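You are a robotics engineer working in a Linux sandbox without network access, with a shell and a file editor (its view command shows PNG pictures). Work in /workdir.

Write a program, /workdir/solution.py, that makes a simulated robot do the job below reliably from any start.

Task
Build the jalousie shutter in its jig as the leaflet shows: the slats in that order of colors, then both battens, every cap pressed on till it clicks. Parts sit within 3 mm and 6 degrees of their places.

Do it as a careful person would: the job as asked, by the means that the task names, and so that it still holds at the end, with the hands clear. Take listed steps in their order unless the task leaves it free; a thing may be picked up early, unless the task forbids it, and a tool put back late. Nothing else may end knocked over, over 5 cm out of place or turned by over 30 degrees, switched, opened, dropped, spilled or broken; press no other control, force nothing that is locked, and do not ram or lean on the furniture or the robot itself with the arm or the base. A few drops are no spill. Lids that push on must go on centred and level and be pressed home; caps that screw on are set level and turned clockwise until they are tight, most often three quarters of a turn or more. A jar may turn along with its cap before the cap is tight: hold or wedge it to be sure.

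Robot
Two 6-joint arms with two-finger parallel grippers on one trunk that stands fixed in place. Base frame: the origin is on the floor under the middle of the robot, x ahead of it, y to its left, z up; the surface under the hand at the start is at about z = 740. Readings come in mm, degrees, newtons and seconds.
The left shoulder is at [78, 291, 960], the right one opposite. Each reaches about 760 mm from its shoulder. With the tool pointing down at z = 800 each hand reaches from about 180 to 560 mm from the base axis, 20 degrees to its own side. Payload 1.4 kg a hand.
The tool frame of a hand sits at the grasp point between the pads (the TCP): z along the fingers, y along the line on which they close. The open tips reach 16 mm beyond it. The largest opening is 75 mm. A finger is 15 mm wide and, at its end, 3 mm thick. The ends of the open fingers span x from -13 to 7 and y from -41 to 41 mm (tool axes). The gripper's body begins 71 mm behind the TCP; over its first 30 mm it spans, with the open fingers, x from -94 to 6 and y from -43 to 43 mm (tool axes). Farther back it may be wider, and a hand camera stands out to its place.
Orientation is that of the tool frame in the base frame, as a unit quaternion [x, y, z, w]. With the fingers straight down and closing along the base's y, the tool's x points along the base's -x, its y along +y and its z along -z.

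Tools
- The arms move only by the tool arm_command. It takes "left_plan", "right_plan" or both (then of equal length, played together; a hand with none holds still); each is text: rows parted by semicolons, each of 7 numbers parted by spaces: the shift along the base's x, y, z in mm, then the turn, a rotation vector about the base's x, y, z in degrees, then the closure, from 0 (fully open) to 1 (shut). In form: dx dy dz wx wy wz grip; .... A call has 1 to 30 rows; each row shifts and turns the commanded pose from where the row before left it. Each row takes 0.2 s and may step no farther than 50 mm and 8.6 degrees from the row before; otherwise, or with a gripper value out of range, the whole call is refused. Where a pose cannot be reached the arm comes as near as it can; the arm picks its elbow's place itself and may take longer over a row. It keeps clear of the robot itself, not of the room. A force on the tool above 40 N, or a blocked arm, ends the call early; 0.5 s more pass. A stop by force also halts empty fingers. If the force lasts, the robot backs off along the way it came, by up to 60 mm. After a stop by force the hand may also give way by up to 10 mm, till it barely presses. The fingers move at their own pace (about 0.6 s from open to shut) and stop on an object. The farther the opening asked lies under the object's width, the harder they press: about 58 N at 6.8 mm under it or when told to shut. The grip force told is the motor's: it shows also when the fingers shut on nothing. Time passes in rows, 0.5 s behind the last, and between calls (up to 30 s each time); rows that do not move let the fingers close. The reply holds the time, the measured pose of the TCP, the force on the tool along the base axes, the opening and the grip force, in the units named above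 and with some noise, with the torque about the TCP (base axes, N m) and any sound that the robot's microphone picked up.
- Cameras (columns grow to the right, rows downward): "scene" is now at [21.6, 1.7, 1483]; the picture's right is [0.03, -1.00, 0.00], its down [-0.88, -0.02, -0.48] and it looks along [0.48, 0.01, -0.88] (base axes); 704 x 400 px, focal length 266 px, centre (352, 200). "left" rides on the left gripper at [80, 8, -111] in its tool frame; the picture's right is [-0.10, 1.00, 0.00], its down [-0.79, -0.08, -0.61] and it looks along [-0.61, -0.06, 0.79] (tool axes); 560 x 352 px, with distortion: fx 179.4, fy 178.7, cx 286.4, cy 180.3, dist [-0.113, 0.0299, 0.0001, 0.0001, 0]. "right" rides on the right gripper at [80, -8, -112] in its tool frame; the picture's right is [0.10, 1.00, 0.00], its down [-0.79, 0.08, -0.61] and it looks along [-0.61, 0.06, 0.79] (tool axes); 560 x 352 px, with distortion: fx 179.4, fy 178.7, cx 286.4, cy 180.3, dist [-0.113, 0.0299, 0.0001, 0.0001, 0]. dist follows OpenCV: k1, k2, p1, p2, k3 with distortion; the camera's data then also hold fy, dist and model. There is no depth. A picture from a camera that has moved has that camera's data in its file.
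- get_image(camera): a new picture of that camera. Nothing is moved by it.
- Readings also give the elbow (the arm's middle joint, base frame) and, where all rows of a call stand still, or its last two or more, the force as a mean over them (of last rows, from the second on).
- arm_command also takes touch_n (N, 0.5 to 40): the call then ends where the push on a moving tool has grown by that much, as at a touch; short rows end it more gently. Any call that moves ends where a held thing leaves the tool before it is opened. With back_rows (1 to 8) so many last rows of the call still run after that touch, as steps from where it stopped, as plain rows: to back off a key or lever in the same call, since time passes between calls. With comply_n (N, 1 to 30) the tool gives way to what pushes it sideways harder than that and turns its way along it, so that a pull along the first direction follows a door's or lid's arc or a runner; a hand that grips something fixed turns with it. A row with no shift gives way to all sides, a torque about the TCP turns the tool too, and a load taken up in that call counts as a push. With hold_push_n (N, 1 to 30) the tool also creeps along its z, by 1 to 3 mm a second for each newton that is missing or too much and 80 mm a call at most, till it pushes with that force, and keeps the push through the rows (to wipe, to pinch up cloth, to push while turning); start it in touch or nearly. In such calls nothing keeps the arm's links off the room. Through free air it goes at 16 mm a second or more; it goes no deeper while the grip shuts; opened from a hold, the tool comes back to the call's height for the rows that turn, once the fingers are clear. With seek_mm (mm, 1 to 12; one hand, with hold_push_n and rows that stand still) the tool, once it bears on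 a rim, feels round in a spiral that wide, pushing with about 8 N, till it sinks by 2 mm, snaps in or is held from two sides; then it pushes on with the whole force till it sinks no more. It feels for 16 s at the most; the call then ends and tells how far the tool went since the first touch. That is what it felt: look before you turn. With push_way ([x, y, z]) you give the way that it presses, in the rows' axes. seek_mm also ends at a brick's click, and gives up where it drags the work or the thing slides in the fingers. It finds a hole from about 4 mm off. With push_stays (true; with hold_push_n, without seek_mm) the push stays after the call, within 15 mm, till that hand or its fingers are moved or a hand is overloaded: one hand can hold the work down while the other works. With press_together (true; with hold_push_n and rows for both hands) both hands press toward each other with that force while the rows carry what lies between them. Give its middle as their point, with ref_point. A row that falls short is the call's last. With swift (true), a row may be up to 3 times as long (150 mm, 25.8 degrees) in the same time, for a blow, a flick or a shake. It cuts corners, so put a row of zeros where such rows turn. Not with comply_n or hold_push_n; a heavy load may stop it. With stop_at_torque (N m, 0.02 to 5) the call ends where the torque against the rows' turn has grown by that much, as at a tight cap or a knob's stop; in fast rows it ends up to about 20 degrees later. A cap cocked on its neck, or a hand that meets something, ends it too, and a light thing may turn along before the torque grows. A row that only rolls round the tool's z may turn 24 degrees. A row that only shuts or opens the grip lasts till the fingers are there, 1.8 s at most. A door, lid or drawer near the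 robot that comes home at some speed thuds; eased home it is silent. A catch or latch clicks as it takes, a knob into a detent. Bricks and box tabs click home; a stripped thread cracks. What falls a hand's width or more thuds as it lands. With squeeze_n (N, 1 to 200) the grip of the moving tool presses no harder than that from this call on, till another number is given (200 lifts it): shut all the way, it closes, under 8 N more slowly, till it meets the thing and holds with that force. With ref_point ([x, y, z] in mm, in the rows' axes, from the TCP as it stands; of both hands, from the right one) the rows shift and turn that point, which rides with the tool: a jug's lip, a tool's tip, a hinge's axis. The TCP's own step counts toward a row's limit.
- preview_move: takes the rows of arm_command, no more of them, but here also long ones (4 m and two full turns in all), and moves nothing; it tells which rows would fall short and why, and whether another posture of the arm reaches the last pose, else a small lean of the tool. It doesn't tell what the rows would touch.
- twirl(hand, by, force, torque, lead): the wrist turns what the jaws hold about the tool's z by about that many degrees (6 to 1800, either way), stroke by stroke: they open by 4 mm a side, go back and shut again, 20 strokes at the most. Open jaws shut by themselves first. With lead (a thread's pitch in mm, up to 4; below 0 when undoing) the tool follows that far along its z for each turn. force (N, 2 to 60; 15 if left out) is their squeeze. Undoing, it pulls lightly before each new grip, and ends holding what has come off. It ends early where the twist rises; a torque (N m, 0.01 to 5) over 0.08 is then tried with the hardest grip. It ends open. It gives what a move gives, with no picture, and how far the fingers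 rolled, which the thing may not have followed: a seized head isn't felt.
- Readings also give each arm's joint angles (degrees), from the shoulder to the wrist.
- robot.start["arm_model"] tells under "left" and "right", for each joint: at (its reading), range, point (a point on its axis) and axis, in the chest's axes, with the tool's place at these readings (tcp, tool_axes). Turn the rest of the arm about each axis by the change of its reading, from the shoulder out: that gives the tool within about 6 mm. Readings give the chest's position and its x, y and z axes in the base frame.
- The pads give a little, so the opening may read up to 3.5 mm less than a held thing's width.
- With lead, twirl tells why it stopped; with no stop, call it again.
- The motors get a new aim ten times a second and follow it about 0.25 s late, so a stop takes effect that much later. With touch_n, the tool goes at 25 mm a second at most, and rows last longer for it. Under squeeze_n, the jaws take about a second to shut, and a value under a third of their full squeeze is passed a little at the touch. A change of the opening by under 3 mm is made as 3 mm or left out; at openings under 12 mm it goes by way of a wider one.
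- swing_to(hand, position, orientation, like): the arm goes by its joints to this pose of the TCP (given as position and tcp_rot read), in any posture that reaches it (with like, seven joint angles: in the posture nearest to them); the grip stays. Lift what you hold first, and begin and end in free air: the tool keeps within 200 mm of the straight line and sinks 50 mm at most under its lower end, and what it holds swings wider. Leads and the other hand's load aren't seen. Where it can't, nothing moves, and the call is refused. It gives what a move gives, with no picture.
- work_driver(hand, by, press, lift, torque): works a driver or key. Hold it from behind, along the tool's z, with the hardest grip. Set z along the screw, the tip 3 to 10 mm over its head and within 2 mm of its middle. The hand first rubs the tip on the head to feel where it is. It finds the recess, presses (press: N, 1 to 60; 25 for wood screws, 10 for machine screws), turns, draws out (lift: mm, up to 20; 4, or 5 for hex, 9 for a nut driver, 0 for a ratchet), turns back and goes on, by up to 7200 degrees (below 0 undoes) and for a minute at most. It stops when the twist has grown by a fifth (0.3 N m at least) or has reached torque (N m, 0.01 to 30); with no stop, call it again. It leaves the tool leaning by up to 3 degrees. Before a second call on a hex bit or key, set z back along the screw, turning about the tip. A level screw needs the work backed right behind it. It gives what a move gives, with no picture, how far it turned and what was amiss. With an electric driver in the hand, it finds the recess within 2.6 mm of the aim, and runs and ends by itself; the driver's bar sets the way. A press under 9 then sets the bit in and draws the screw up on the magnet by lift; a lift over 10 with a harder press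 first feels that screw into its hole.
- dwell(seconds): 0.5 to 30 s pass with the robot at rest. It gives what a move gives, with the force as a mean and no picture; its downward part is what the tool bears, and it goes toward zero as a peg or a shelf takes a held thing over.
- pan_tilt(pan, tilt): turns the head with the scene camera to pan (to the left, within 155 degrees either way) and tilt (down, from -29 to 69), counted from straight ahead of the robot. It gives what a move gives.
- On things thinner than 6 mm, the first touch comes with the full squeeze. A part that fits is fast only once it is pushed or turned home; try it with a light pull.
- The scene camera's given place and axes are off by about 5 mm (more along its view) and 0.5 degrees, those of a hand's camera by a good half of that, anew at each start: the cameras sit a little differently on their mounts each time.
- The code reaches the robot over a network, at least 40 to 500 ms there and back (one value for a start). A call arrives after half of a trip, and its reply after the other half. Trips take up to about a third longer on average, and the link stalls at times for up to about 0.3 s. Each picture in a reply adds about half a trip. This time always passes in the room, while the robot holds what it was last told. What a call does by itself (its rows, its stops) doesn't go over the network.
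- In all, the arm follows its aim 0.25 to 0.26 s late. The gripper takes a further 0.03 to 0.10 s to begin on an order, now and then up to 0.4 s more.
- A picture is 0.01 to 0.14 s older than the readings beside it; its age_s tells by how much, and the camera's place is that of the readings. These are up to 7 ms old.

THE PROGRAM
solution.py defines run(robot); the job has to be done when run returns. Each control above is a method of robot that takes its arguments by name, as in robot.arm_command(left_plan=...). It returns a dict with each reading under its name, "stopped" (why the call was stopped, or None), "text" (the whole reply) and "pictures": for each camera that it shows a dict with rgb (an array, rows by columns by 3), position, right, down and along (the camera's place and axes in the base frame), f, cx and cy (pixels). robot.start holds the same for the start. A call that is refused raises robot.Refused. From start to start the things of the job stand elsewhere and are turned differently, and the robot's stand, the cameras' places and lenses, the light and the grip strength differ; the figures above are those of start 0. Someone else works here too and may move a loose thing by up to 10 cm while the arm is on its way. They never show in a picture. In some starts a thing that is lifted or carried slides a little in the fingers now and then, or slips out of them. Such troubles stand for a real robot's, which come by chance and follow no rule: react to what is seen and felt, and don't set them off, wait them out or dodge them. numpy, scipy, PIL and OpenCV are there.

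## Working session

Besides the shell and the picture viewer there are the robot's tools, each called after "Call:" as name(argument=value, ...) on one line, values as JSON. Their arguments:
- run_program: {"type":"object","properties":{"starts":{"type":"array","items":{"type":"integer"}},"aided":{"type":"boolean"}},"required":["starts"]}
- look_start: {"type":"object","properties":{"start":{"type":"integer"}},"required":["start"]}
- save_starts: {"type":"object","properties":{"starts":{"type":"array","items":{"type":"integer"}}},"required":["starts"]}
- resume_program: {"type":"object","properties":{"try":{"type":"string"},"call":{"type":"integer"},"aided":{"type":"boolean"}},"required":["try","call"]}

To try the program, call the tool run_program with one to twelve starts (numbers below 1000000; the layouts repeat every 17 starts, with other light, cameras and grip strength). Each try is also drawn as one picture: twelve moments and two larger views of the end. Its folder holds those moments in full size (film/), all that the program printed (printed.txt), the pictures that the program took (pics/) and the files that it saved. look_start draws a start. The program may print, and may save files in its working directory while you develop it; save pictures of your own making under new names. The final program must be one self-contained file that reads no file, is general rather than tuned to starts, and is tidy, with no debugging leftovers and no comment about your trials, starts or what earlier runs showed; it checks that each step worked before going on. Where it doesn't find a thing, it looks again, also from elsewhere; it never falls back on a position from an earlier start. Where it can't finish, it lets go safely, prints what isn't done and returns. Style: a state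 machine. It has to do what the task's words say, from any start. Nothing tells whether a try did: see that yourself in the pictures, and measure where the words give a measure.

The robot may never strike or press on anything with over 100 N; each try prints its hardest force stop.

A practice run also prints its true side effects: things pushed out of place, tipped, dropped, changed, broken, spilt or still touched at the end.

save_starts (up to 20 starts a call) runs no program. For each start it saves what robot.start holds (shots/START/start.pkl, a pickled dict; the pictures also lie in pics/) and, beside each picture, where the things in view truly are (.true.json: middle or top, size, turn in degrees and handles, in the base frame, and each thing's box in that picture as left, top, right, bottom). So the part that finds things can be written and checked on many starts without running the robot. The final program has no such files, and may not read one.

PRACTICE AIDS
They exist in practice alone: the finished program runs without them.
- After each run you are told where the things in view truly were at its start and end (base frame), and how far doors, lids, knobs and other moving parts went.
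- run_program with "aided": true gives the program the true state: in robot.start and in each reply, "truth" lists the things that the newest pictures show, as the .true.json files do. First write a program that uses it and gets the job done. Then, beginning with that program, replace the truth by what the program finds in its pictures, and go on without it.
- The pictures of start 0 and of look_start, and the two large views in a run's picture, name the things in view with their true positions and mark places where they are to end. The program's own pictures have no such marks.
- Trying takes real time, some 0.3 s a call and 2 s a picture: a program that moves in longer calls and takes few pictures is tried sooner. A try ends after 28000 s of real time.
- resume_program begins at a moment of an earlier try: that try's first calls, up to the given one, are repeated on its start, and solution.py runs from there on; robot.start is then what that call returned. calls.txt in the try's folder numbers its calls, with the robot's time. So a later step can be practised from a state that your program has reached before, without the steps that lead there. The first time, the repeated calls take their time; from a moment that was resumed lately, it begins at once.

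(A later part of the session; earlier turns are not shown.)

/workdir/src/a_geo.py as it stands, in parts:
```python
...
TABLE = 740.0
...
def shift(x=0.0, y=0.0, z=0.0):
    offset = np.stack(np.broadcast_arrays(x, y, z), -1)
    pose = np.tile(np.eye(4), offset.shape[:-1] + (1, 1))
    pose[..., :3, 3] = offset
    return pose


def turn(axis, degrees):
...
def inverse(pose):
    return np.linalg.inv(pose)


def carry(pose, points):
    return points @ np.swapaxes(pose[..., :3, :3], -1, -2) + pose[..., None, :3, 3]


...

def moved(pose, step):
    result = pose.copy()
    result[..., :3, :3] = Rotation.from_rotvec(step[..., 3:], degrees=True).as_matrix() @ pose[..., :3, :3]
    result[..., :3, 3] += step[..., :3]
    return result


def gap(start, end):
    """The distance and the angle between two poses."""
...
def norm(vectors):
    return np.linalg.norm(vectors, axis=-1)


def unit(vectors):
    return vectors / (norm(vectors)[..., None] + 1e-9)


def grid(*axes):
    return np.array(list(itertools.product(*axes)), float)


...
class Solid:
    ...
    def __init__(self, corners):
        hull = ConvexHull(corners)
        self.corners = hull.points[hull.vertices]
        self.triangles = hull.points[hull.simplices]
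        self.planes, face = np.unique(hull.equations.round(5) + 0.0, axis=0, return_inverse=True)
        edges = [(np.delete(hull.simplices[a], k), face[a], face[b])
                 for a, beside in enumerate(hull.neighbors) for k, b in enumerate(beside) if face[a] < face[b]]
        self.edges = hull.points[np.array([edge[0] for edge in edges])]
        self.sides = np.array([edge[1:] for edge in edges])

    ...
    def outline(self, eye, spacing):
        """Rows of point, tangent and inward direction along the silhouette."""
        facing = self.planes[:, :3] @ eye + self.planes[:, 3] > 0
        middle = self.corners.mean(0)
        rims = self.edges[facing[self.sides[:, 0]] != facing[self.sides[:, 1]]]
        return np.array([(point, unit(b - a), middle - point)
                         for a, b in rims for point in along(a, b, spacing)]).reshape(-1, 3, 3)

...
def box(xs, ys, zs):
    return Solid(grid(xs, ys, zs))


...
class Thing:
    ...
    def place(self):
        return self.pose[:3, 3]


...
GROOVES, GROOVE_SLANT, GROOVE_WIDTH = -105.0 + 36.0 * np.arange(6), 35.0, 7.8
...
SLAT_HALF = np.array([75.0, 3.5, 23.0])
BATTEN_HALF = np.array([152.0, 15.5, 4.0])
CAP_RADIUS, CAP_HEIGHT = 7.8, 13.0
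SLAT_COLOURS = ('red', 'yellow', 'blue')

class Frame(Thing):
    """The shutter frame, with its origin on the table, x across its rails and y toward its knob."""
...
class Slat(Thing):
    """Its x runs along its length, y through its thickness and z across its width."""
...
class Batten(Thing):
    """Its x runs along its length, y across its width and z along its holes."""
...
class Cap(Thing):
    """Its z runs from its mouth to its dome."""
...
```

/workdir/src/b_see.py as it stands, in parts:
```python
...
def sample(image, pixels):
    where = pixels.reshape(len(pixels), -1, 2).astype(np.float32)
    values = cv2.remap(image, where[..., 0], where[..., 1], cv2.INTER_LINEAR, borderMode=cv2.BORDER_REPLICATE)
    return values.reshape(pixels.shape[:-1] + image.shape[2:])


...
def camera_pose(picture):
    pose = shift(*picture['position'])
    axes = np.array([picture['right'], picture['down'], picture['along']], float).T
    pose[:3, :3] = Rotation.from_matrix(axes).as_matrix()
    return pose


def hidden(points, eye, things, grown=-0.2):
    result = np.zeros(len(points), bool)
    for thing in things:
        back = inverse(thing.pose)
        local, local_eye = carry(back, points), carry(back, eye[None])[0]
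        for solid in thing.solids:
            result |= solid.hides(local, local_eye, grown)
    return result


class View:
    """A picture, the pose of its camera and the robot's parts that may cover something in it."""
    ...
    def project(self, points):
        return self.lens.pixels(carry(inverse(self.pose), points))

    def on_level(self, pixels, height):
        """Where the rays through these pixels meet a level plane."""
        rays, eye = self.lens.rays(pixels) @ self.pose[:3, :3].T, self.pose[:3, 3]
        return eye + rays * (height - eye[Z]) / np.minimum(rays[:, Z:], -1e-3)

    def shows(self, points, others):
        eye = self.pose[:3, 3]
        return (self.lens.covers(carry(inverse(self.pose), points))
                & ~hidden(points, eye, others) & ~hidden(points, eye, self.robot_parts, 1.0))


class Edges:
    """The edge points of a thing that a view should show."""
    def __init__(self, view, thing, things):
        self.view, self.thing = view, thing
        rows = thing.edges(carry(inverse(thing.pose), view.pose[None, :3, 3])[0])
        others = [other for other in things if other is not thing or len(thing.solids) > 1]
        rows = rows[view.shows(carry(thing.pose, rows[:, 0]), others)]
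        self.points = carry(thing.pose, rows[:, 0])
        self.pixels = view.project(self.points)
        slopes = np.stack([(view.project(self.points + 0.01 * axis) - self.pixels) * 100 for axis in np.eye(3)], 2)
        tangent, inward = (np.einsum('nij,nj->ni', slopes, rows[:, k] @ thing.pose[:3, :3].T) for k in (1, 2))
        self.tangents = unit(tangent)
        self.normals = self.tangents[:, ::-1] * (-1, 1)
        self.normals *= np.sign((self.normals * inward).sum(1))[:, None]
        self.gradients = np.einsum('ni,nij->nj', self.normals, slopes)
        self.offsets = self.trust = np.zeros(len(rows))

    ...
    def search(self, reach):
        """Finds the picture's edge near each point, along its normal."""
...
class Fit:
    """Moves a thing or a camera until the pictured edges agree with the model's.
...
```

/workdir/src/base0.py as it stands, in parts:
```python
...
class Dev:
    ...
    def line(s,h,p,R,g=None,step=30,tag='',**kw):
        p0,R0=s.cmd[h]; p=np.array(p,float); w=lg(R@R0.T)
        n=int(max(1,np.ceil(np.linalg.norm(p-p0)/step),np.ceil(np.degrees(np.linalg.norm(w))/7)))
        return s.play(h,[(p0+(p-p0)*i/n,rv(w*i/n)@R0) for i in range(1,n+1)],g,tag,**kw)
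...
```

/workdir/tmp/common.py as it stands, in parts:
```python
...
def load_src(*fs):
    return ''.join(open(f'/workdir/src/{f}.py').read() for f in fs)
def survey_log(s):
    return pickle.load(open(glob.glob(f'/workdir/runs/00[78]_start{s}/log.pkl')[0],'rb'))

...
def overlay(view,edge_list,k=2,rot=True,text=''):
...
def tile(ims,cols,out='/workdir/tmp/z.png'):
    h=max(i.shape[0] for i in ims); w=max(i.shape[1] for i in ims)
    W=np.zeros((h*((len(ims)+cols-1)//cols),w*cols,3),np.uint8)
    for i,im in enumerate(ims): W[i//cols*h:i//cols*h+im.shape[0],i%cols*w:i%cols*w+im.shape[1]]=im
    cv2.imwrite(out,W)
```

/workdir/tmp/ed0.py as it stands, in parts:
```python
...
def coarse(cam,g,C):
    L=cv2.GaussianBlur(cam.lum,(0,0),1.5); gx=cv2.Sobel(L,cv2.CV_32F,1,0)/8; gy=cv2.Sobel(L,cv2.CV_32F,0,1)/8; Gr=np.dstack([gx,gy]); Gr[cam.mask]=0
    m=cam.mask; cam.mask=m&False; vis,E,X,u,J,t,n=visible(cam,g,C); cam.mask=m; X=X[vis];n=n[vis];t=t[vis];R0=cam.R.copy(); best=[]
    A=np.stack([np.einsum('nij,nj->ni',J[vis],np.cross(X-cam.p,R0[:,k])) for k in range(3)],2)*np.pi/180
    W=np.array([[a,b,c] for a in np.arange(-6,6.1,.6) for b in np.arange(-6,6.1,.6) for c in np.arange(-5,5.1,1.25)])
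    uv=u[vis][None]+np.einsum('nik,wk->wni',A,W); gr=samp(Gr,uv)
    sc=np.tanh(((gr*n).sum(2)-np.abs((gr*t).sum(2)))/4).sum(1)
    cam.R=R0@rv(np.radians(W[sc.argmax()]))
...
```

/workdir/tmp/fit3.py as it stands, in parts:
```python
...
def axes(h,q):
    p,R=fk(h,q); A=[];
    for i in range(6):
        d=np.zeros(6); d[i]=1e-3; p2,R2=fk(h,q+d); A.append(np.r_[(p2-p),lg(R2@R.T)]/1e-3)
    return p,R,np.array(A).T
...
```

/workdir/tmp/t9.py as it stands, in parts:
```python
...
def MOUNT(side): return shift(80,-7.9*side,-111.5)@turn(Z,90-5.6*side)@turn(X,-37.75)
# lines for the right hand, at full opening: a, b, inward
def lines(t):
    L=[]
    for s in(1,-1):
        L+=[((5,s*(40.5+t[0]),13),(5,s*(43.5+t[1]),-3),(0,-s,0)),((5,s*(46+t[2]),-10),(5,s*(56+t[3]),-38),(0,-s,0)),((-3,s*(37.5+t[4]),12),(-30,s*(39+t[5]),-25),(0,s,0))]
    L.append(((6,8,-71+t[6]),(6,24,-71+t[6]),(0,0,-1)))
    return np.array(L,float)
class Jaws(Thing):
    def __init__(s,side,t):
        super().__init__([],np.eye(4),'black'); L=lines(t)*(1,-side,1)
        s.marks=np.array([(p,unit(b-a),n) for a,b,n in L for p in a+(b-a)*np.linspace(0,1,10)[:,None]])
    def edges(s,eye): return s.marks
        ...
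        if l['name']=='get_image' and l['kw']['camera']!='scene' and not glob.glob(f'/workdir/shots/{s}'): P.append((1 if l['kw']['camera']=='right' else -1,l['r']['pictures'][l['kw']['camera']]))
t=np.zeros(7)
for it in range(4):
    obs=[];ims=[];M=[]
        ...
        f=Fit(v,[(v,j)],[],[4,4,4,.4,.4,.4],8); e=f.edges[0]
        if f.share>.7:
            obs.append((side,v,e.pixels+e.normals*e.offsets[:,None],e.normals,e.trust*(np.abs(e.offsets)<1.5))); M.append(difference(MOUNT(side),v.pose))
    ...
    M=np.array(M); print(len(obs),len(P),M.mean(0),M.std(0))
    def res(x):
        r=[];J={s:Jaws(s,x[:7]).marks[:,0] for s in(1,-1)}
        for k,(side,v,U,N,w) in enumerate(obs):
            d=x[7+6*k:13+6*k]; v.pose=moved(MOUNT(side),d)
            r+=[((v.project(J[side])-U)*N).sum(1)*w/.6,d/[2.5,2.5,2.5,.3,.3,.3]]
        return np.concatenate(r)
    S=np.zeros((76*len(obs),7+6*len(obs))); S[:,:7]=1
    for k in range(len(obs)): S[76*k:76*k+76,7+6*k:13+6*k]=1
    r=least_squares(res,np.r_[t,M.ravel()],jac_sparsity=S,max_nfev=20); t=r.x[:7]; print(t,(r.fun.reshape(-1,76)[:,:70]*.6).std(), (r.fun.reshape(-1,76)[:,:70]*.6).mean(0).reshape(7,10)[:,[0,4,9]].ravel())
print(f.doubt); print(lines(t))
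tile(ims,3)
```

View /workdir/tmp/z.png

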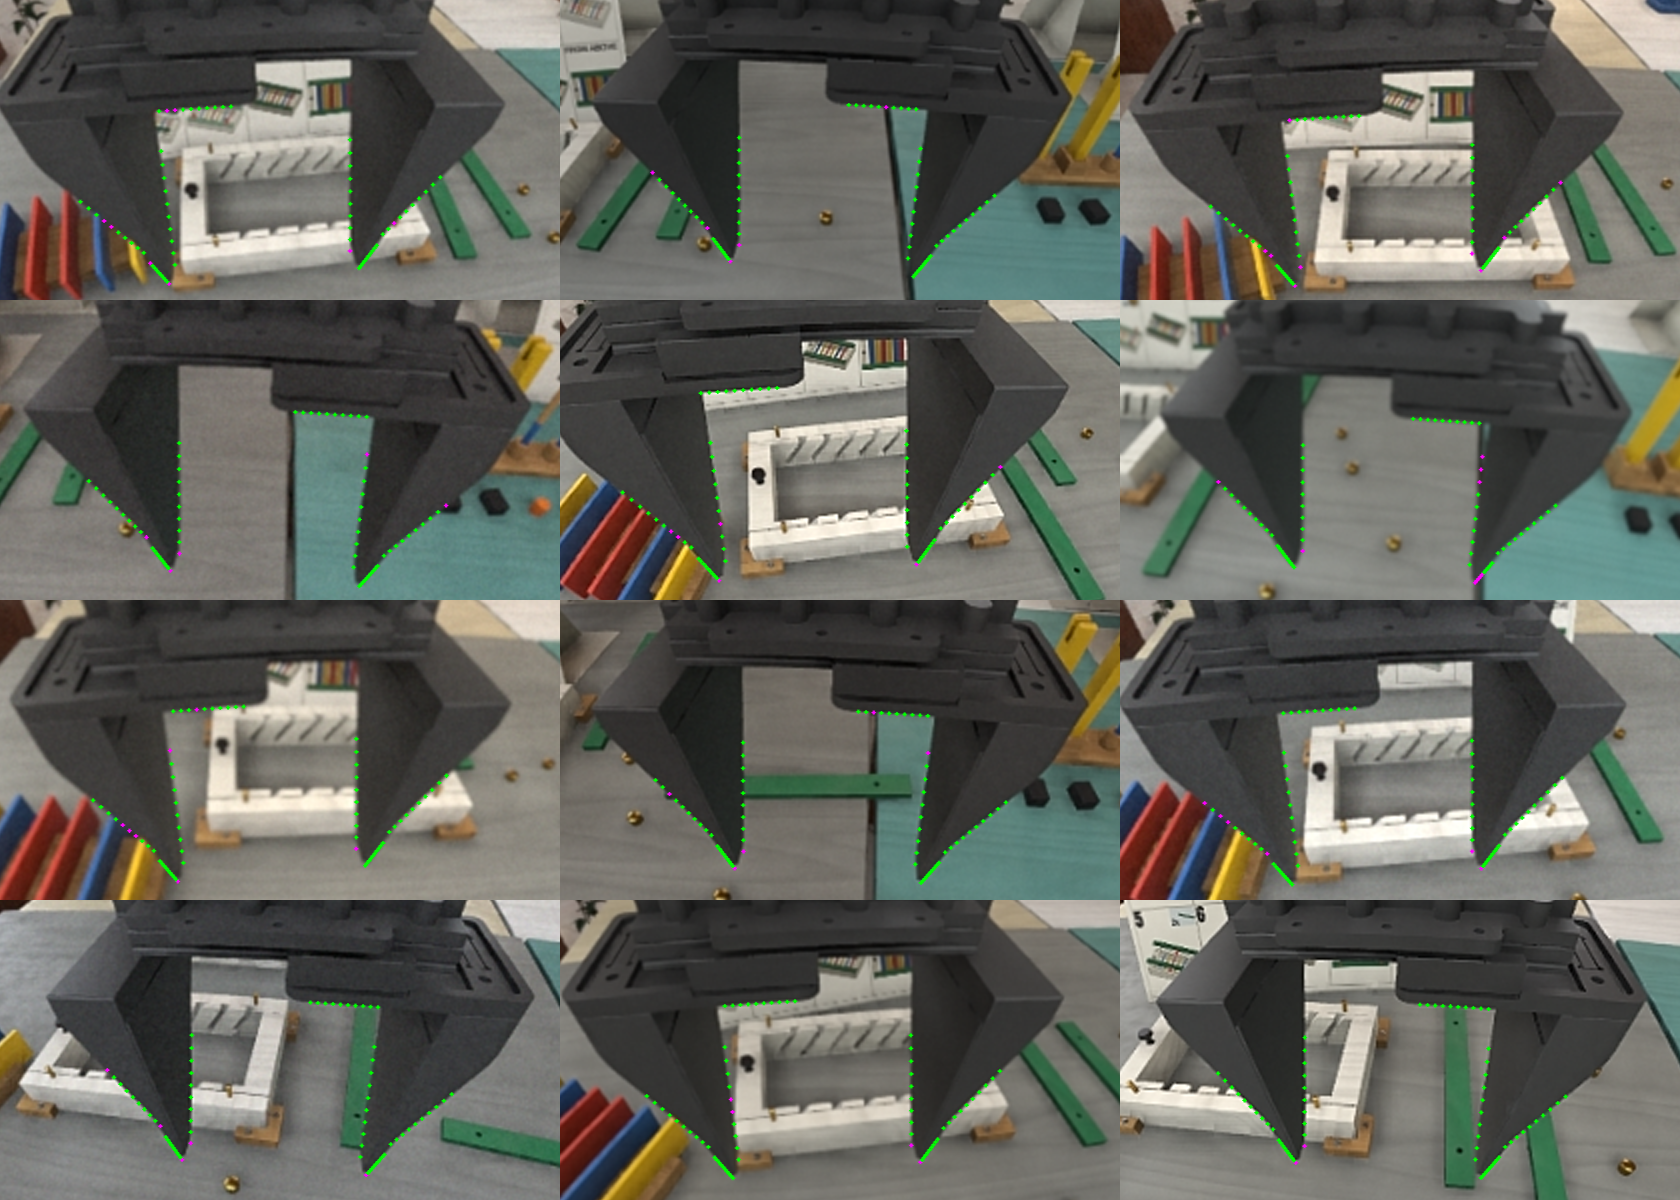

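```bash
cd /workdir && python3 - <<'EOF'
s=open('tmp/t9.py').read()
a=s.index('def lines(t)'); b=s.index('class Jaws')
s=s[:a]+'''L0=np.array([((5,39.5,12),(5,42.5,0)),((5,45,-10),(5,55,-36)),((-7,37.5,6),(-30,37.5,-25)),((6,8,-64),(6,24,-64)),((6,-4,-71),(6,-14,-71))],float)
def lines(t):
    A=L0+t.reshape(5,2,3); L=[]
    for s in(1,-1): L+=[(A[k,0]*(1,s,1),A[k,1]*(1,s,1),(0,n*s,0)) for k,n in enumerate((-1,-1,1))]
    L+=[(A[k,0],A[k,1],(0,0,-1)) for k in(3,4)]
    return np.array(L,float)
'''+s[b:]
s=s.replace('t=np.zeros(7)','t=np.zeros(30)')
a=s.index('    def res(x)'); b=s.index('print(f.doubt)')
s=s[:a]+'''    def res(x):
        r=[];J={s:Jaws(s,x[:30]).marks[:,0] for s in(1,-1)}
        for k,(side,v,U,N,w) in enumerate(obs):
            d=x[30+6*k:36+6*k]; v.pose=moved(MOUNT(side),d)
            r+=[((v.project(J[side])-U)*N).sum(1)*w/.8,d/[2.5,2.5,2.5,.3,.3,.3]]
        return np.concatenate(r+[x[:30]/3,x[30:].reshape(-1,6).mean(0)*[10,10,10,50,50,50]])
    S=np.zeros((86*len(obs)+36,30+6*len(obs))); S[:,:30]=1
    for k in range(len(obs)): S[86*k:86*k+86,30+6*k:36+6*k]=1
    x=np.r_[t,M.ravel()]
    for _ in range(3):
        r0=res(x); J=np.array([(res(x+1e-4*e)-r0)/1e-4 for e in np.eye(len(x))]).T; x=x-np.linalg.lstsq(J,r0,rcond=None)[0]
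    t=x[:30]; R=res(x)[:-36].reshape(-1,86)[:,:80]*.8; print(R.std(),R.mean(0).reshape(8,10)[:,[0,4,9]].ravel())
'''+s[b:]
s=s.replace('range(4)','range(3)').replace('f.share>.7','f.share>(.7 if it else .4)')
open('tmp/t9.py','w').write(s)
EOF
cd tmp && time python3 t9.py
```

```text
66 66 [-0.67  0.01  1.12  0.04 -0.4  -0.02] [2.81 1.8  2.18 0.34 0.26 0.21]
0.20717280370111057 [-0.04  0.01  0.02  0.27 -0.07  0.09 -0.11  0.09 -0.07 -0.02  0.03 -0.03  0.15  0.01  0.02 -0.02 -0.01  0.01  0.02 -0.01  0.04  0.02 -0.02 -0.02]
60 66 [ 0.48  0.04  0.08 -0.08 -0.2   0.04] [2.79 1.91 2.13 0.17 0.27 0.14]
0.24947573121875352 [-0.   -0.01 -0.01  0.54 -0.18  0.14 -0.26  0.15 -0.14 -0.    0.01 -0.    0.43 -0.1   0.12 -0.17  0.14 -0.09 -0.02  0.   -0.04  0.03 -0.06  0.02]
61 66 [ 0.19  0.14 -0.08 -0.08 -0.04  0.02] [2.77 1.8  2.1  0.18 0.16 0.11]
0.2883741919562466 [-0.02  0.   -0.01  0.7  -0.37  0.31 -0.25  0.12 -0.13 -0.01  0.   -0.01  0.61 -0.23  0.28 -0.14  0.1  -0.06 -0.03 -0.05 -0.01  0.03  0.03  0.  ]
[0.46 0.95 0.2  0.23 0.24 0.34]
[[[  8.29  38.87  10.91]
  [  8.27  41.06  -1.31]
  [  0.    -1.     0.  ]]

 [[  8.5   41.67  -8.9 ]
  [  8.92  49.56 -31.72]
  [  0.    -1.     0.  ]]

 [[ -7.77  35.8    3.63]
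  [-33.71  37.33 -24.19]
  [  0.     1.     0.  ]]

 [[  8.29 -38.87  10.91]
  [  8.27 -41.06  -1.31]
  [  0.     1.     0.  ]]

 [[  8.5  -41.67  -8.9 ]
  [  8.92 -49.56 -31.72]
  [  0.     1.     0.  ]]

 [[ -7.77 -35.8    3.63]
  [-33.71 -37.33 -24.19]
  [  0.    -1.     0.  ]]

 [[  5.55   8.66 -63.57]
  [  5.91  24.53 -63.82]
  [  0.     0.    -1.  ]]

 [[  6.47  -3.29 -71.8 ]
  [  4.5  -13.48 -70.64]
  [  0.     0.    -1.  ]]]
real	0m39.218s
user	0m37.993s
sys	0m0.893s
```

```bash
cd /workdir && python3 - <<'EOF'
s=open('tmp/t9.py').read()
a=s.index('L0=np.array'); b=s.index('def lines')
s=s[:a]+'''L0=np.array([((6.5,39.5,13),(6.5,42,1)),((6.5,44.5,-14),(6.5,51,-32)),((-7,37.5,5),(-30,38.5,-20)),((5.7,9,-63.7),(5.7,24,-63.7)),((5.7,-3,-71.3),(5.7,-13,-71.3))],float)
SG=np.full((5,2,3),3.); SG[:2,:,0]=.1; SG[2,:,1]=.3; SG[3:,:,:2]=.1
'''+s[b:]
s=s.replace('x[:30]/3','x[:30]/SG.ravel()')
s+='''
acc=[]
for side,v,U,N,w in obs:
    g=grid(np.arange(-25,20,.1),np.arange(25,50,.1)); 
    acc.append([sample(v.rgb.max(2),v.project(np.c_[g[:,0],g[:,1]*s,np.full(len(g),16.)]).reshape(450,250,2)) for s in(1,-1)])
im=np.hstack(np.median(acc,0)); im=np.clip((im-im.min())/(np.ptp(im))*255,0,255).astype(np.uint8)
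im=cv2.cvtColor(im,8)
for x in(0,5,10): cv2.line(im,(0,(x+25)*10),(500,(x+25)*10),(0,0,255))
for y in(37.5,41): 
    for o in(0,250): cv2.line(im,(int((y-25)*10)+o,0),(int((y-25)*10)+o,450),(0,0,255))
cv2.imwrite('z.png',cv2.resize(im,None,fx=1.5,fy=1.5))
'''
open('tmp/t9.py','w').write(s)
EOF
cd tmp && time python3 t9.py | tr -d '\n' | sed 's/  */ /g'
```

```text
66 66 [-1.76 0.09 -0.46 -0.05 0.5 0.02] [2.83 1.82 2.68 0.17 0.23 0.1 ]0.17857864171136176 [-0.11 0.06 -0.03 0.08 -0.04 -0. 0.03 0.02 -0.01 -0.14 0.01 -0.07 0.05 0.01 0.04 -0.02 0.01 -0.01 0.01 -0.03 -0.01 0.02 0.01 -0.04]46 66 [ 0.49 -0.01 0.27 -0.06 -0.17 0.03] [2.96 1.91 2.3 0.15 0.24 0.09]0.21597804419593436 [-0.03 0.05 0.01 0.1 -0.04 -0.02 -0.13 0.07 -0.06 -0.06 -0.02 -0.05 0.12 0.01 0.06 -0.17 0.09 -0.07 0.02 -0.06 0.02 0.05 -0.05 -0.04]60 66 [-0.09 0.08 0.39 -0.08 -0.03 0.03] [2.9 1.89 2.2 0.16 0.17 0.09]0.24352785723491058 [ 0.02 0.01 0.02 0.1 -0.01 -0. -0.21 0.08 -0.08 -0.03 -0.02 -0.03 0.12 -0.02 0.06 -0.17 0.1 -0.05 -0.01 -0.06 0.01 0.02 -0.03 0. ][0.47 0.96 0.21 0.22 0.25 0.34][[[ 6.48 40.34 11.61] [ 6.49 42.5 -0.55] [ 0. -1. 0. ]] [[ 6.52 43.43 -9.3 ] [ 6.53 50.16 -25.72] [ 0. -1. 0. ]] [[-12.87 37.15 5.3 ] [-35.1 38.36 -19.41] [ 0. 1. 0. ]] [[ 6.48 -40.34 11.61] [ 6.49 -42.5 -0.55] [ 0. 1. 0. ]] [[ 6.52 -43.43 -9.3 ] [ 6.53 -50.16 -25.72] [ 0. 1. 0. ]] [[-12.87 -37.15 5.3 ] [-35.1 -38.36 -19.41] [ 0. -1. 0. ]] [[ 5.7 9. -63.63] [ 5.7 24. -63.62] [ 0. 0. -1. ]] [[ 5.7 -3. -71.44] [ 5.7 -13. -71.26] [ 0. 0. -1. ]]]
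real	0m37.071s
user	0m40.610s
sys	0m0.963s
```

View /workdir/tmp/z.png

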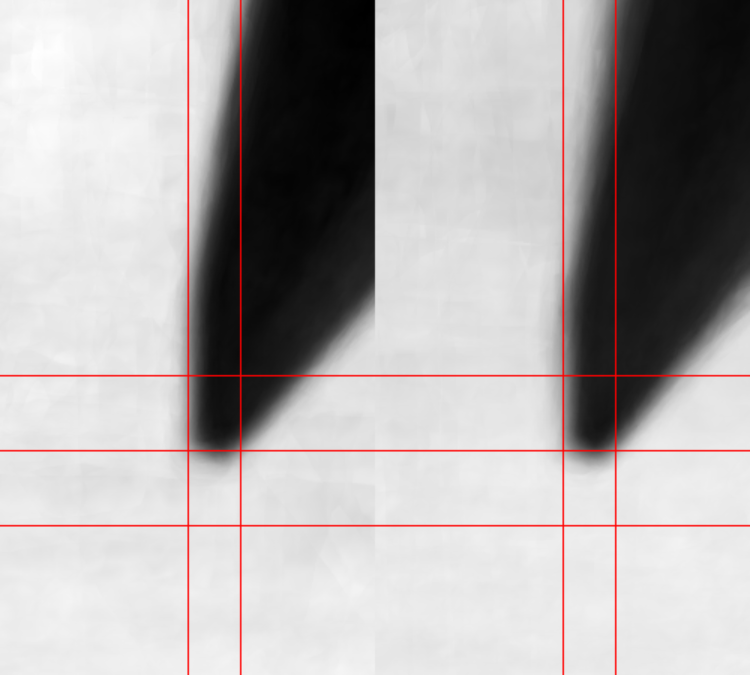

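```bash
cd /workdir && python3 - <<'EOF'
s=open('src/a_geo.py').read()
s=s.replace('''def moved(pose, step):
    result = pose.copy()
    result[..., :3, :3] = Rotation.from_rotvec(step[..., 3:], degrees=True).as_matrix() @ pose[..., :3, :3]
    result[..., :3, 3] += step[..., :3]
    return result
''','''def moved(pose, step):
    """A pose after a shift and a turn, both along the base axes."""
    step = np.asarray(step, float)
    result = pose.copy()
    result[..., :3, :3] = Rotation.from_rotvec(step[..., 3:], degrees=True).as_matrix() @ pose[..., :3, :3]
    result[..., :3, 3] += step[..., :3]
    return result
''')
s=s.replace('''        self.triangles = hull.points[hull.simplices]
''','''        self.middle = (self.corners.min(0) + self.corners.max(0)) / 2
        self.radius = norm(self.corners - self.middle).max()
        self.triangles = hull.points[hull.simplices]
''').replace('''        middle = self.corners.mean(0)
        rims''','''        rims''').replace("unit(b - a), middle - point)","unit(b - a), self.corners.mean(0) - point)")
s+='''

class Leaflet(Thing):
    """It stands on its lower edge; its y runs to the left and its z up the sheet."""
    LEAN = 30.0
    SOLIDS = [box((0, 4), (-210, 210), (0, 297))]

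    def __init__(self, pose):
        super().__init__(self.SOLIDS, pose, 'white')
'''
open('src/a_geo.py','w').write(s)
s=open('src/b_see.py').read()
s=s.replace('''        others = [other for other in things if other is not thing or len(thing.solids) > 1]
        rows = rows[view.shows(carry(thing.pose, rows[:, 0]), others)]
''','''        points, eye = carry(thing.pose, rows[:, 0]), view.pose[:3, 3]
        rows = rows[view.shows(points, [other for other in things if other is not thing])
                    & ~hidden(points, eye, [thing], -0.2)]
''')
s=s.replace("def hidden(points, eye, things, grown=-0.2):","def hidden(points, eye, things, grown):")
s=s.replace("~hidden(points, eye, others) &","~hidden(points, eye, others, 0.5) &").replace("self.robot_parts, 1.0))","self.robot_parts, 1.5))")
s+='''

def sweep(view, thing, things, reach, step, yaws=(0.0,), width=1.2):
    """Slides and turns a thing on the table to where its outline stands out most; tells how much it does."""
    steps = np.arange(-reach, reach + 0.1, step)
    offsets, shade = grid(steps, steps, (0,)), view.shade(thing.colour)
    start, best = thing.pose, (0.0, thing.pose)
    for yaw in yaws:
        thing.pose = moved(start, (0, 0, 0, 0, 0, yaw))
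        edges = Edges(view, thing, things)
        few = slice(None, None, len(edges.points) // 70 + 1)
        if len(edges.points) > 5:
            pixels, across = view.project(edges.points[few] + offsets[:, None]), edges.normals[few] * width
            scores = np.clip(sample(shade, pixels + across) - sample(shade, pixels - across), -0.5, 1).mean(1)
            if scores.max() > best[0]:
                best = scores.max(), shift(*offsets[scores.argmax()]) @ thing.pose
    thing.pose = best[1]
    return best[0]
'''
open('src/b_see.py','w').write(s)
EOF
cat > src/d_survey.py <<'EOF'


# ---------------------------------------------------------------- finding things

WORK_AREA = np.array([[180.0, -680.0], [900.0, 760.0]])
ON_TABLE = (8.0, 8.0, 0.01, 0.01, 0.01, 4.0)


def find_frame(view):
    frame = Frame(shift(560.0, 50.0, TABLE))
    sweep(view, frame, [], 260, 6.5, np.arange(-30, 31, 5))
    sweep(view, frame, [], 8, 2, np.arange(-4, 5))
    return frame if Fit(frame, [(view, frame)], [], ON_TABLE, 2).share > 0.5 else None


def find_leaflet(view, frame):
    leaflet = Leaflet(frame.pose @ shift(220.0) @ turn(Y, Leaflet.LEAN))
    sweep(view, leaflet, [frame], 130, 5, np.arange(-30, 31, 3), 2.0)
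    sweep(view, leaflet, [frame], 8, 2, np.arange(-3, 4), 2.0)
    return leaflet if Fit(leaflet, [(view, leaflet)], [frame], (8, 8, 3, 1, 2, 3), 2).share > 0.4 else None


def blobs(view, colour, height, things):
    """Yields the places, at a height, that each patch of a colour covers in the work area."""
    count, labels = cv2.connectedComponents((view.shade(colour) > 0.5).astype(np.uint8))
    rows, columns = np.nonzero(labels)
    places = view.on_level(np.c_[columns, rows], height)
    free = ((places[:, :2] > WORK_AREA[0]) & (places[:, :2] < WORK_AREA[1])).all(1)
    free[free] = view.shows(places[free], things)
    labels = labels[rows, columns]
    for label in np.unique(labels[free]):
        yield places[free & (labels == label)]


def long_blobs(view, colour, height, things):
    """Yields a pose, with x along it, for each patch that is as long as a part."""
    for places in blobs(view, colour, height, things):
        if len(places) > 25:
            middle = places.mean(0)
            way = np.linalg.svd(places - middle, full_matrices=False)[2][0]
            if np.ptp(places @ way) > 90:
                yield shift(*middle) @ turn(Z, np.degrees(np.arctan2(way[Y], way[X])))


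def find_battens(view, things):
    found = []
    for pose in long_blobs(view, 'green', TABLE + BATTEN_HALF[Z], things):
        batten = Batten(pose)
        sweep(view, batten, things, 60, 4, np.arange(-6, 7, 2))
        if sweep(view, batten, things + found, 4, 1, np.arange(-1.5, 2, 0.5)) > 0.55:
            found.append(batten)
    return found


def coverage(view, slat, things):
    """How much of a slat's upper part shows its colour."""
    points = carry(slat.pose, grid(np.linspace(-68, 68, 12), (0,), (15, 21)))
    points = points[view.shows(points, things)]
    return np.minimum(sample(view.shade(slat.colour), view.project(points)), 1).mean() if len(points) > 6 else 0.0


def find_slats(view, things):
    """The slats that stand in their holder, and any that lie on the table."""
    candidates = []
    for colour in SLAT_COLOURS:
        for pose in long_blobs(view, colour, TABLE + SLAT_STANDS, things):
            for slat in Slat(pose, colour), Slat(shift(z=SLAT_HALF[Y] - SLAT_STANDS) @ pose @ turn(X, 90.0), colour):
                sweep(view, slat, things, 40, 4, np.arange(-24, 25, 4))
                candidates.append((sweep(view, slat, things, 4, 1, np.arange(-3, 4)), slat))
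    found = []
    for score, slat in sorted(candidates, key=lambda candidate: -candidate[0]):
        if score > 0.45 and all(abs(carry(inverse(other.pose), slat.place()[None])[0]).max() > 45 for other in found):
            found.append(slat)
            if slat.pose[Z, Z] > 0.9:
                found += neighbours(view, slat, things)
    return found


def neighbours(view, first, things):
    """The slats in the other slots of the holder."""
    found = []
    for way in (1, -1):
        pose = first.pose
        for _ in range(len(GROOVES) - 1):
            pose = pose @ shift(y=way * HOLDER_PITCH)
            slat = max((Slat(pose, colour) for colour in SLAT_COLOURS), key=lambda s: coverage(view, s, things))
            if coverage(view, slat, things) > 0.6:
                found.append(slat)
    return found


def find_caps(view, things):
    """The caps on the table, the clearest first."""
    found = []
    for places in blobs(view, 'brass', TABLE + CAP_HEIGHT / 2, things):
        if len(places) >= 3 and np.ptp(places, axis=0).max() < 45:
            cap = Cap(shift(*places.mean(0)))
            found.append((sweep(view, cap, things, 6, 1.5, width=1.5), cap))
    return [(score, cap) for score, cap in sorted(found, key=lambda candidate: -candidate[0]) if score > 0.2]
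EOF
python3 - <<'EOF'
s=open('/workdir/src/a_geo.py').read()
s=s.replace("SLAT_COLOURS =","SLAT_STANDS, HOLDER_PITCH = 31.0, 40.0\nSLAT_COLOURS =")
open('/workdir/src/a_geo.py','w').write(s)
EOF
cat > tmp/t10.py <<'EOF'
from common import *
exec(load_src('a_geo','b_see','c_kin','d_survey'))
ims=[]
for s in range(17):
    L=survey_log(s); l=[l for l in L if l['name']=='get_image'][0]; p=l['r']['pictures']['scene']; v=View(p,camera_pose(p),[])
    t0=time.time(); fr=find_frame(v); lf=find_leaflet(v,fr); th=[fr,lf]
    B=find_battens(v,th); S=find_slats(v,th); C=find_caps(v,th+B+S)
    T=[t for l in L if l['name']=='get_image' for t in l['r']['truth']]
    def err(x):
        c=np.array([t['centre'] for t in T]); k=norm(c-x.place()).argmin(); 
        return (x.place()-c[k])[:2]
    yaw=lambda x:np.degrees(np.arctan2(x.pose[1,0],x.pose[0,0]))
    print(s,'%.1fs'%(time.time()-t0),fr.place()[:2].round(),'%.1f'%yaw(fr),'leaf',lf.place().round(),'%.0f'%yaw(lf),'B',[err(b).round() for b in B],'S',''.join(x.colour[0] if x.pose[2,2]>.9 else x.colour[0].upper() for x in sorted(S,key=lambda x:x.place()[1])),max(norm(err(x)) for x in S).round(),'C',['%.2f'%c[0] for c in C])
    ims.append(overlay(v,[Edges(v,x,th+S).search(1.5) for x in th+B+S+[c[1] for c in C]],2,False,str(s))[40:680,200:1140])
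tile(ims[:6],2)
pickle.dump(ims,open('ims.pkl','wb'))
EOF
cd tmp && python3 t10.py
```

```text
0 2.3s [549.  72.] 0.4 leaf [691. 123. 742.] 2 B [] S ybrry 11.0 C ['0.87', '0.85', '0.84', '0.83', '0.50', '0.49']
1 2.2s [542. 188.] -0.2 leaf [694. 284. 755.] 1 B [] S yybrrby 74.0 C ['0.99', '0.98', '0.97', '0.96']
2 2.6s [539.  83.] -0.5 leaf [701.  98. 754.] 11 B [] S yrrby 7.0 C ['0.96', '0.93', '0.86', '0.85']
3 2.7s [597. 148.] 0.4 leaf [821.  26. 760.] 10 B [array([ 5., 15.])] S ybrrby 20.0 C ['0.90', '0.89', '0.87', '0.85', '0.29']
4 3.0s [605. 132.] 0.2 leaf [757. 250. 759.] 4 B [array([ 8., -1.]), array([11., -1.])] S ybrrby 10.0 C ['0.96', '0.80', '0.80', '0.79', '0.70', '0.61', '0.53', '0.41', '0.40']
5 3.3s [593.  24.] -0.4 leaf [761.  16. 749.] -4 B [] S ybrrby 7.0 C ['0.87', '0.86', '0.85', '0.84', '0.44', '0.32', '0.30']
6 3.1s [550. -13.] -0.1 leaf [776.  51. 756.] 3 B [array([5., 8.]), array([ 3., 10.])] S ybrrby 12.0 C ['0.83', '0.83', '0.81', '0.78']
7 3.0s [605. -69.] 0.7 leaf [773.  15. 760.] 9 B [] S yrry 14.0 C ['0.94', '0.93', '0.89', '0.89', '0.89', '0.46']
8 2.8s [552.  86.] 0.2 leaf [741. 178. 750.] -13 B [array([8., 9.]), array([ 8., 10.])] S ybrrby 11.0 C ['0.91', '0.91', '0.91', '0.89', '0.79', '0.65', '0.60', '0.60']
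9 3.5s [641. -16.] -0.5 leaf [810.  89. 756.] -14 B [array([-4.,  5.])] S ybrrby 8.0 C ['0.82', '0.81', '0.81', '0.73', '0.58', '0.50']
10 3.3s [550.  81.] -0.1 leaf [772. 140. 751.] -1 B [array([4., 3.])] S ybrrby 15.0 C ['0.98', '0.97', '0.94', '0.91', '0.73', '0.69', '0.67', '0.32']
11 2.7s [544. 187.] -0.2 leaf [701. 303. 748.] -1 B [array([-2.,  1.])] S ybrrby 12.0 C ['0.97', '0.96', '0.94', '0.93', '0.69', '0.32', '0.32', '0.29']
12 2.7s [547.  34.] 0.5 leaf [791. -46. 750.] 1 B [array([3., 7.]), array([4., 6.])] S yrrby 8.0 C ['1.00', '0.88', '0.86', '0.83', '0.70', '0.52', '0.48', '0.47']
13 2.8s [553.  93.] 0.1 leaf [722. 130. 751.] 9 B [] S ybrrby 17.0 C ['0.98', '0.97', '0.91', '0.89', '0.41']
14 2.9s [548.  69.] -0.4 leaf [713. 118. 738.] 14 B [] S yybrrrrby 19.0 C ['0.91', '0.90', '0.85', '0.85', '0.64', '0.57']
15 3.0s [600.  32.] -0.3 leaf [832. -28. 752.] -1 B [array([4., 4.])] S ybrrby 11.0 C ['0.87', '0.87', '0.82', '0.79', '0.48', '0.35', '0.33']
16 2.7s [589.  25.] -0.2 leaf [759.  48. 752.] 4 B [] S yrry 5.0 C ['0.97', '0.97', '0.90', '0.89', '0.65', '0.59', '0.43']
```

View /workdir/tmp/z.png

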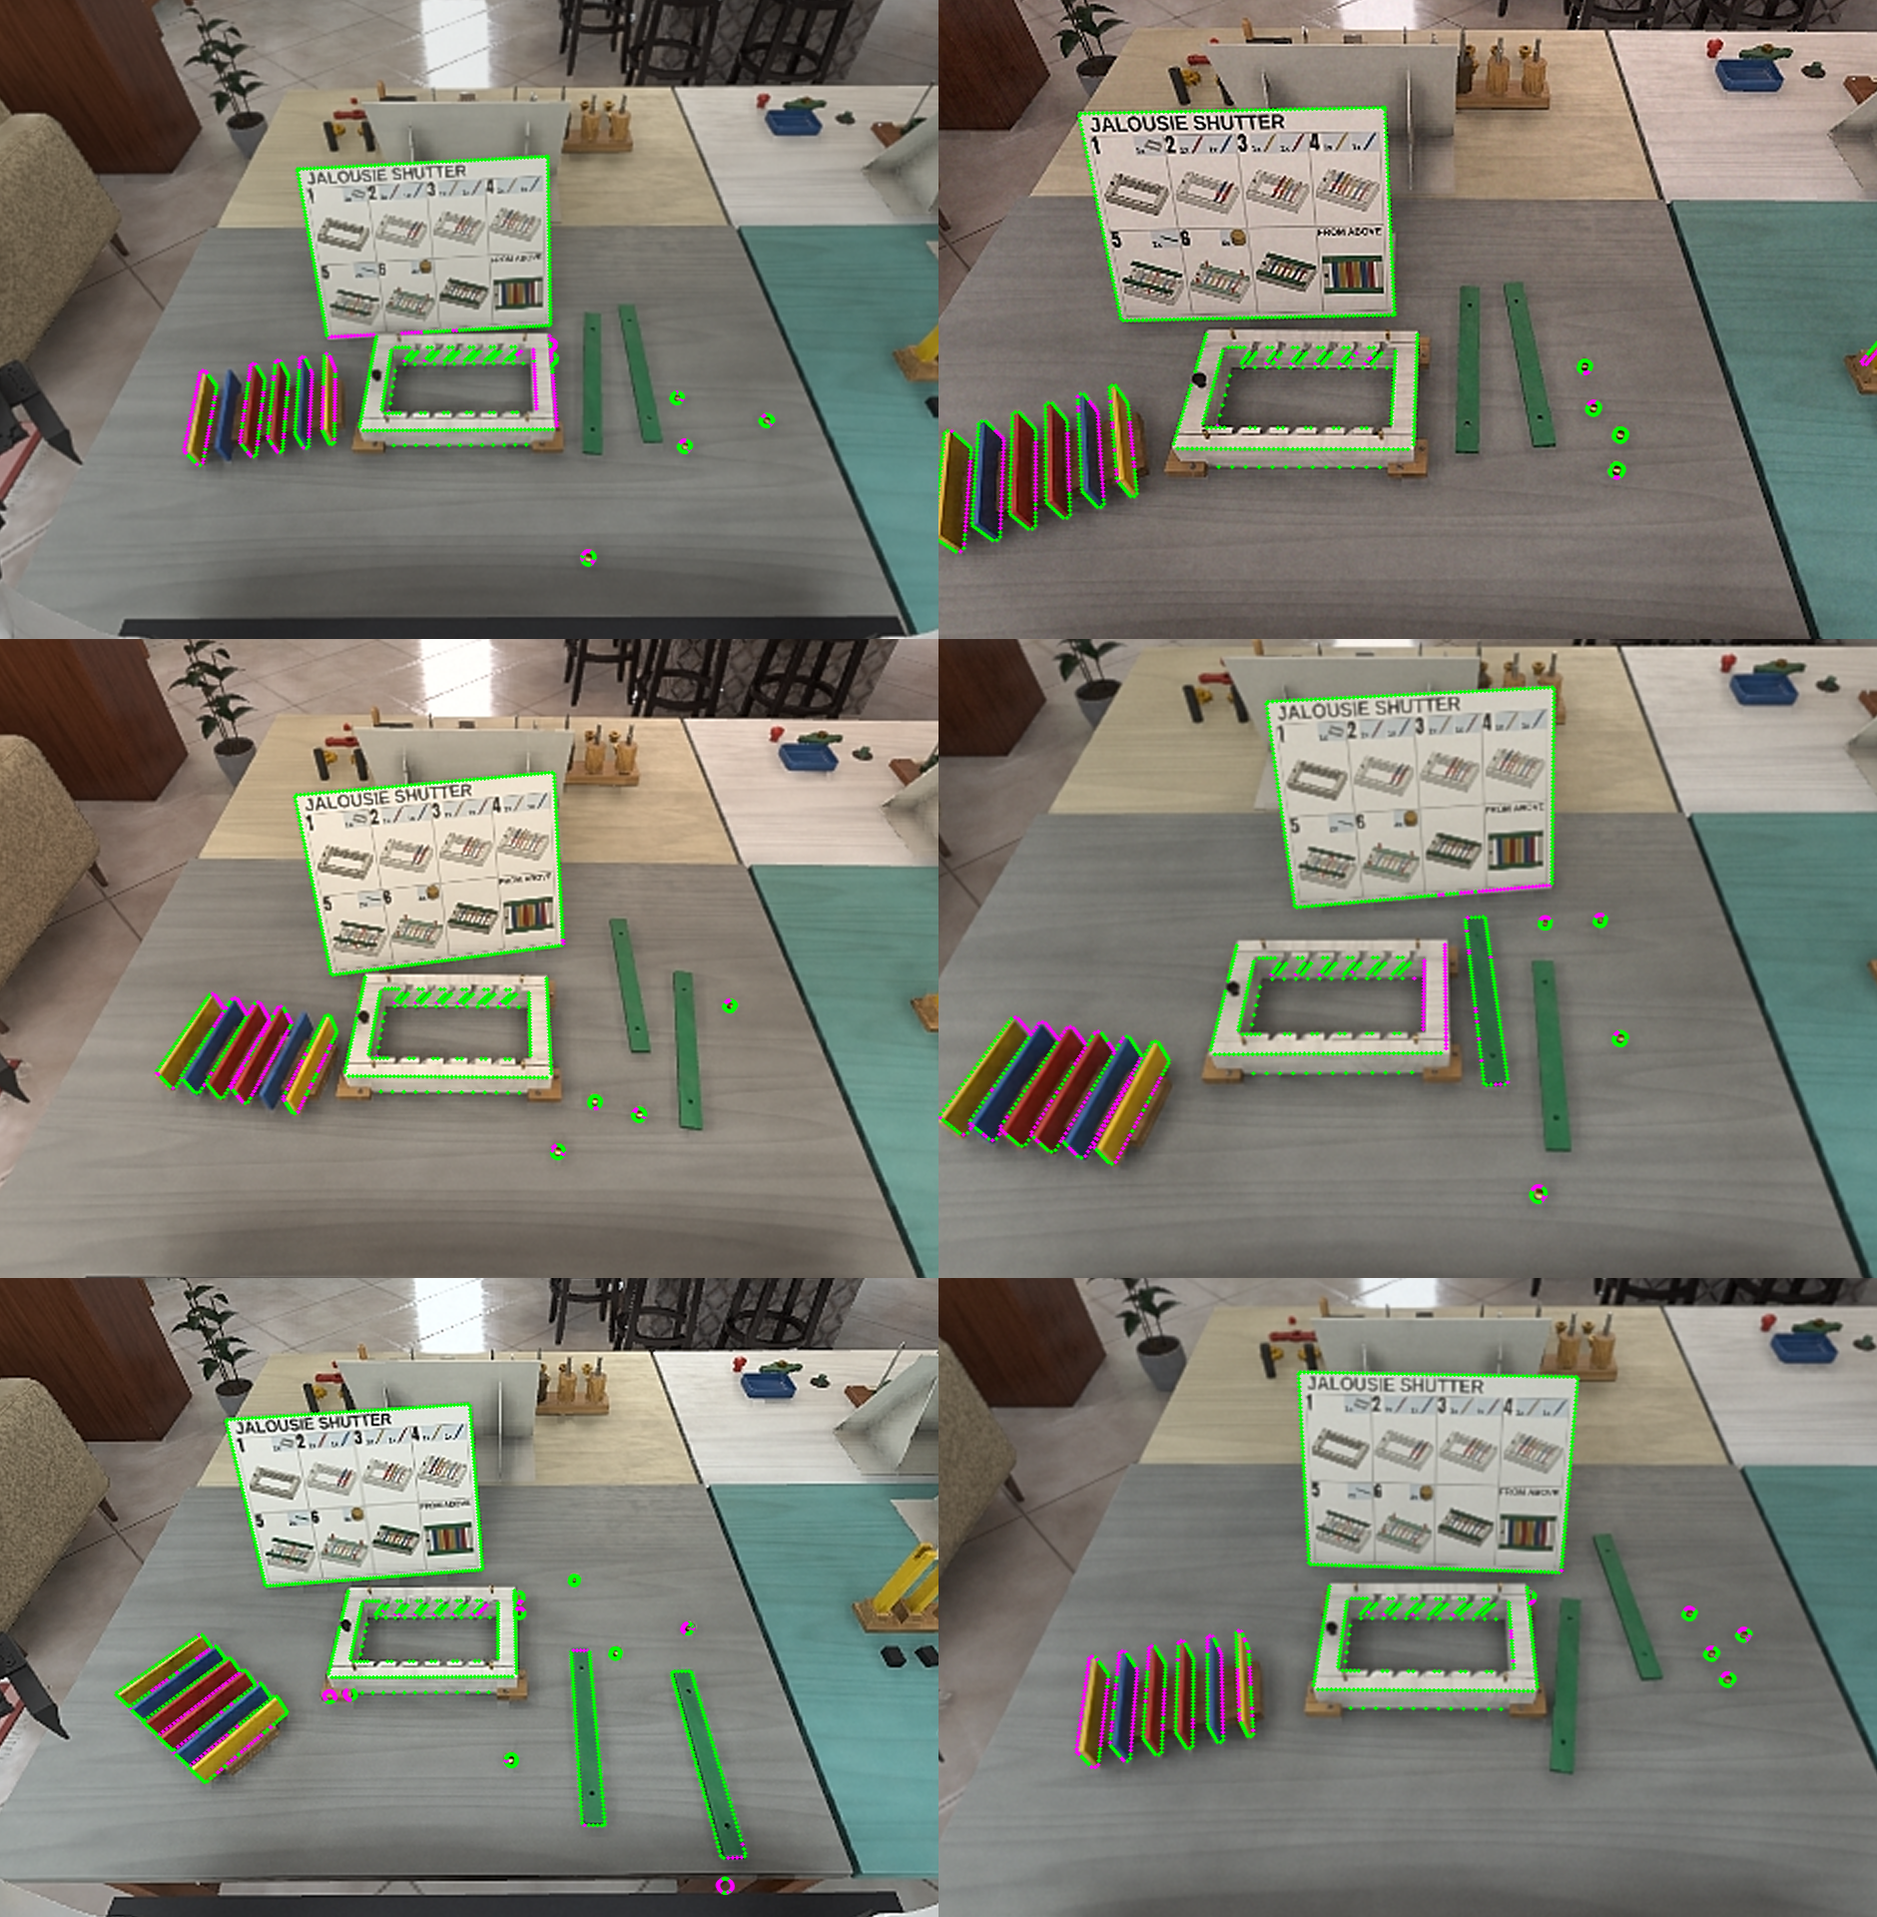

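```bash
cd /workdir && cat > tmp/t11.py <<'EOF'
from common import *
exec(load_src('a_geo','b_see','c_kin','d_survey'))
for s in range(17):
    L=survey_log(s); T=[t for l in L if l['name']=='get_image' for t in l['r']['truth']]
    l=[l for l in L if l['name']=='get_image'][0]; p=l['r']['pictures']['scene']; v=View(p,camera_pose(p),[])
    out=[]
    for nm in('green','blue','red','yellow'):
        t=[t for t in T if t['name'].startswith(nm) and ('slat' in t['name'] or 'batten' in t['name'])][0]
        u=v.project(np.array(t['centre'],float)[None])[0].round().astype(int); w=np.s_[u[1]-7:u[1]+8,u[0]-5:u[0]+6]
        m=(np.abs((v.hue[w]-HUES[nm][0]+180)%360-180)<30)&(v.saturation[w]>.2)
        out.append('%s h%4.0f s%.2f v%3.0f'%(nm[0],np.median((v.hue[w][m]+30)%360-30),np.median(v.saturation[w][m]),np.median(v.rgb[w].max(2)[m])))
    u=v.project(np.array([[350,-20,740.]]))[0].astype(int)
    print(s,' | '.join(out),'table',v.rgb[u[1]-3:u[1]+3,u[0]-9:u[0]+9].mean((0,1)).round())
    if s==0:
        for pl in blobs(v,'green',744,[]): print(len(pl),pl.mean(0))
        for pose in long_blobs(v,'green',744,[]):
            b=Batten(pose); print(pose[:3,3],sweep(v,b,[],60,4,np.arange(-6,7,2)),b.place(),len(Edges(v,b,[]).points))
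EOF
cd tmp && python3 t11.py
```

```text
0 g h 140 s0.45 v100 | b h 220 s0.43 v104 | r h  13 s0.59 v 83 | y h  44 s0.70 v107 table [124. 124. 120.]
450 [ 577.19 -238.47  744.  ]
474 [ 560.66 -152.21  744.  ]
[ 577.19 -238.47  744.  ] 0.42840874 [ 609.19 -238.47  744.  ] 114
[ 560.66 -152.21  744.  ] 0.4278175 [ 588.66 -156.21  744.  ] 114
1 g h 136 s0.42 v 95 | b h 222 s0.27 v 51 | r h  23 s0.56 v 71 | y h  32 s0.61 v 74 table [124. 115. 110.]
2 g h 136 s0.46 v116 | b h 220 s0.33 v 67 | r h  11 s0.73 v 92 | y h  40 s0.79 v102 table [145. 137. 126.]
3 g h 140 s0.47 v 97 | b h 216 s0.37 v 51 | r h  20 s0.53 v 79 | y h  41 s0.74 v 76 table [129. 127. 121.]
4 g h 145 s0.53 v123 | b h 215 s0.51 v 74 | r h   6 s0.70 v 88 | y h  45 s0.77 v 98 table [137. 140. 137.]
5 g h 143 s0.49 v 96 | b h 220 s0.46 v122 | r h  10 s0.62 v 87 | y h  44 s0.69 v116 table [123. 125. 122.]
6 g h 143 s0.46 v109 | b h 221 s0.42 v128 | r h  17 s0.58 v 97 | y h  38 s0.61 v 89 table [136. 136. 133.]
7 g h 134 s0.43 v110 | b h 219 s0.42 v 73 | r h   9 s0.68 v 94 | y h  42 s0.78 v103 table [142. 134. 123.]
8 g h 142 s0.45 v119 | b h 216 s0.45 v 69 | r h   9 s0.71 v 88 | y h  45 s0.78 v 91 table [142. 145. 140.]
9 g h 145 s0.50 v110 | b h 218 s0.47 v 70 | r h  10 s0.68 v 87 | y h  43 s0.76 v 98 table [127. 127. 126.]
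10 g h 140 s0.49 v 95 | b h 219 s0.44 v 56 | r h  10 s0.73 v 77 | y h  41 s0.81 v 89 table [117. 113. 107.]
11 g h 138 s0.44 v105 | b h 217 s0.32 v 53 | r h  11 s0.71 v 81 | y h  42 s0.78 v 98 table [132. 131. 122.]
12 g h 142 s0.46 v115 | b h 219 s0.39 v 69 | r h  10 s0.67 v 90 | y h  42 s0.77 v 97 table [134. 132. 128.]
13 g h 136 s0.45 v106 | b h 215 s0.42 v 61 | r h   7 s0.73 v 77 | y h  42 s0.82 v 90 table [132. 124. 115.]
14 g h 139 s0.45 v111 | b h 221 s0.42 v106 | r h  12 s0.63 v107 | y h  41 s0.66 v161 table [149. 142. 135.]
15 g h 141 s0.47 v114 | b h 218 s0.44 v 78 | r h  10 s0.64 v 97 | y h  42 s0.74 v 96 table [138. 139. 134.]
16 g h 130 s0.36 v107 | b h 219 s0.40 v 72 | r h  10 s0.69 v 93 | y h  40 s0.80 v107 table [142. 135. 125.]
```

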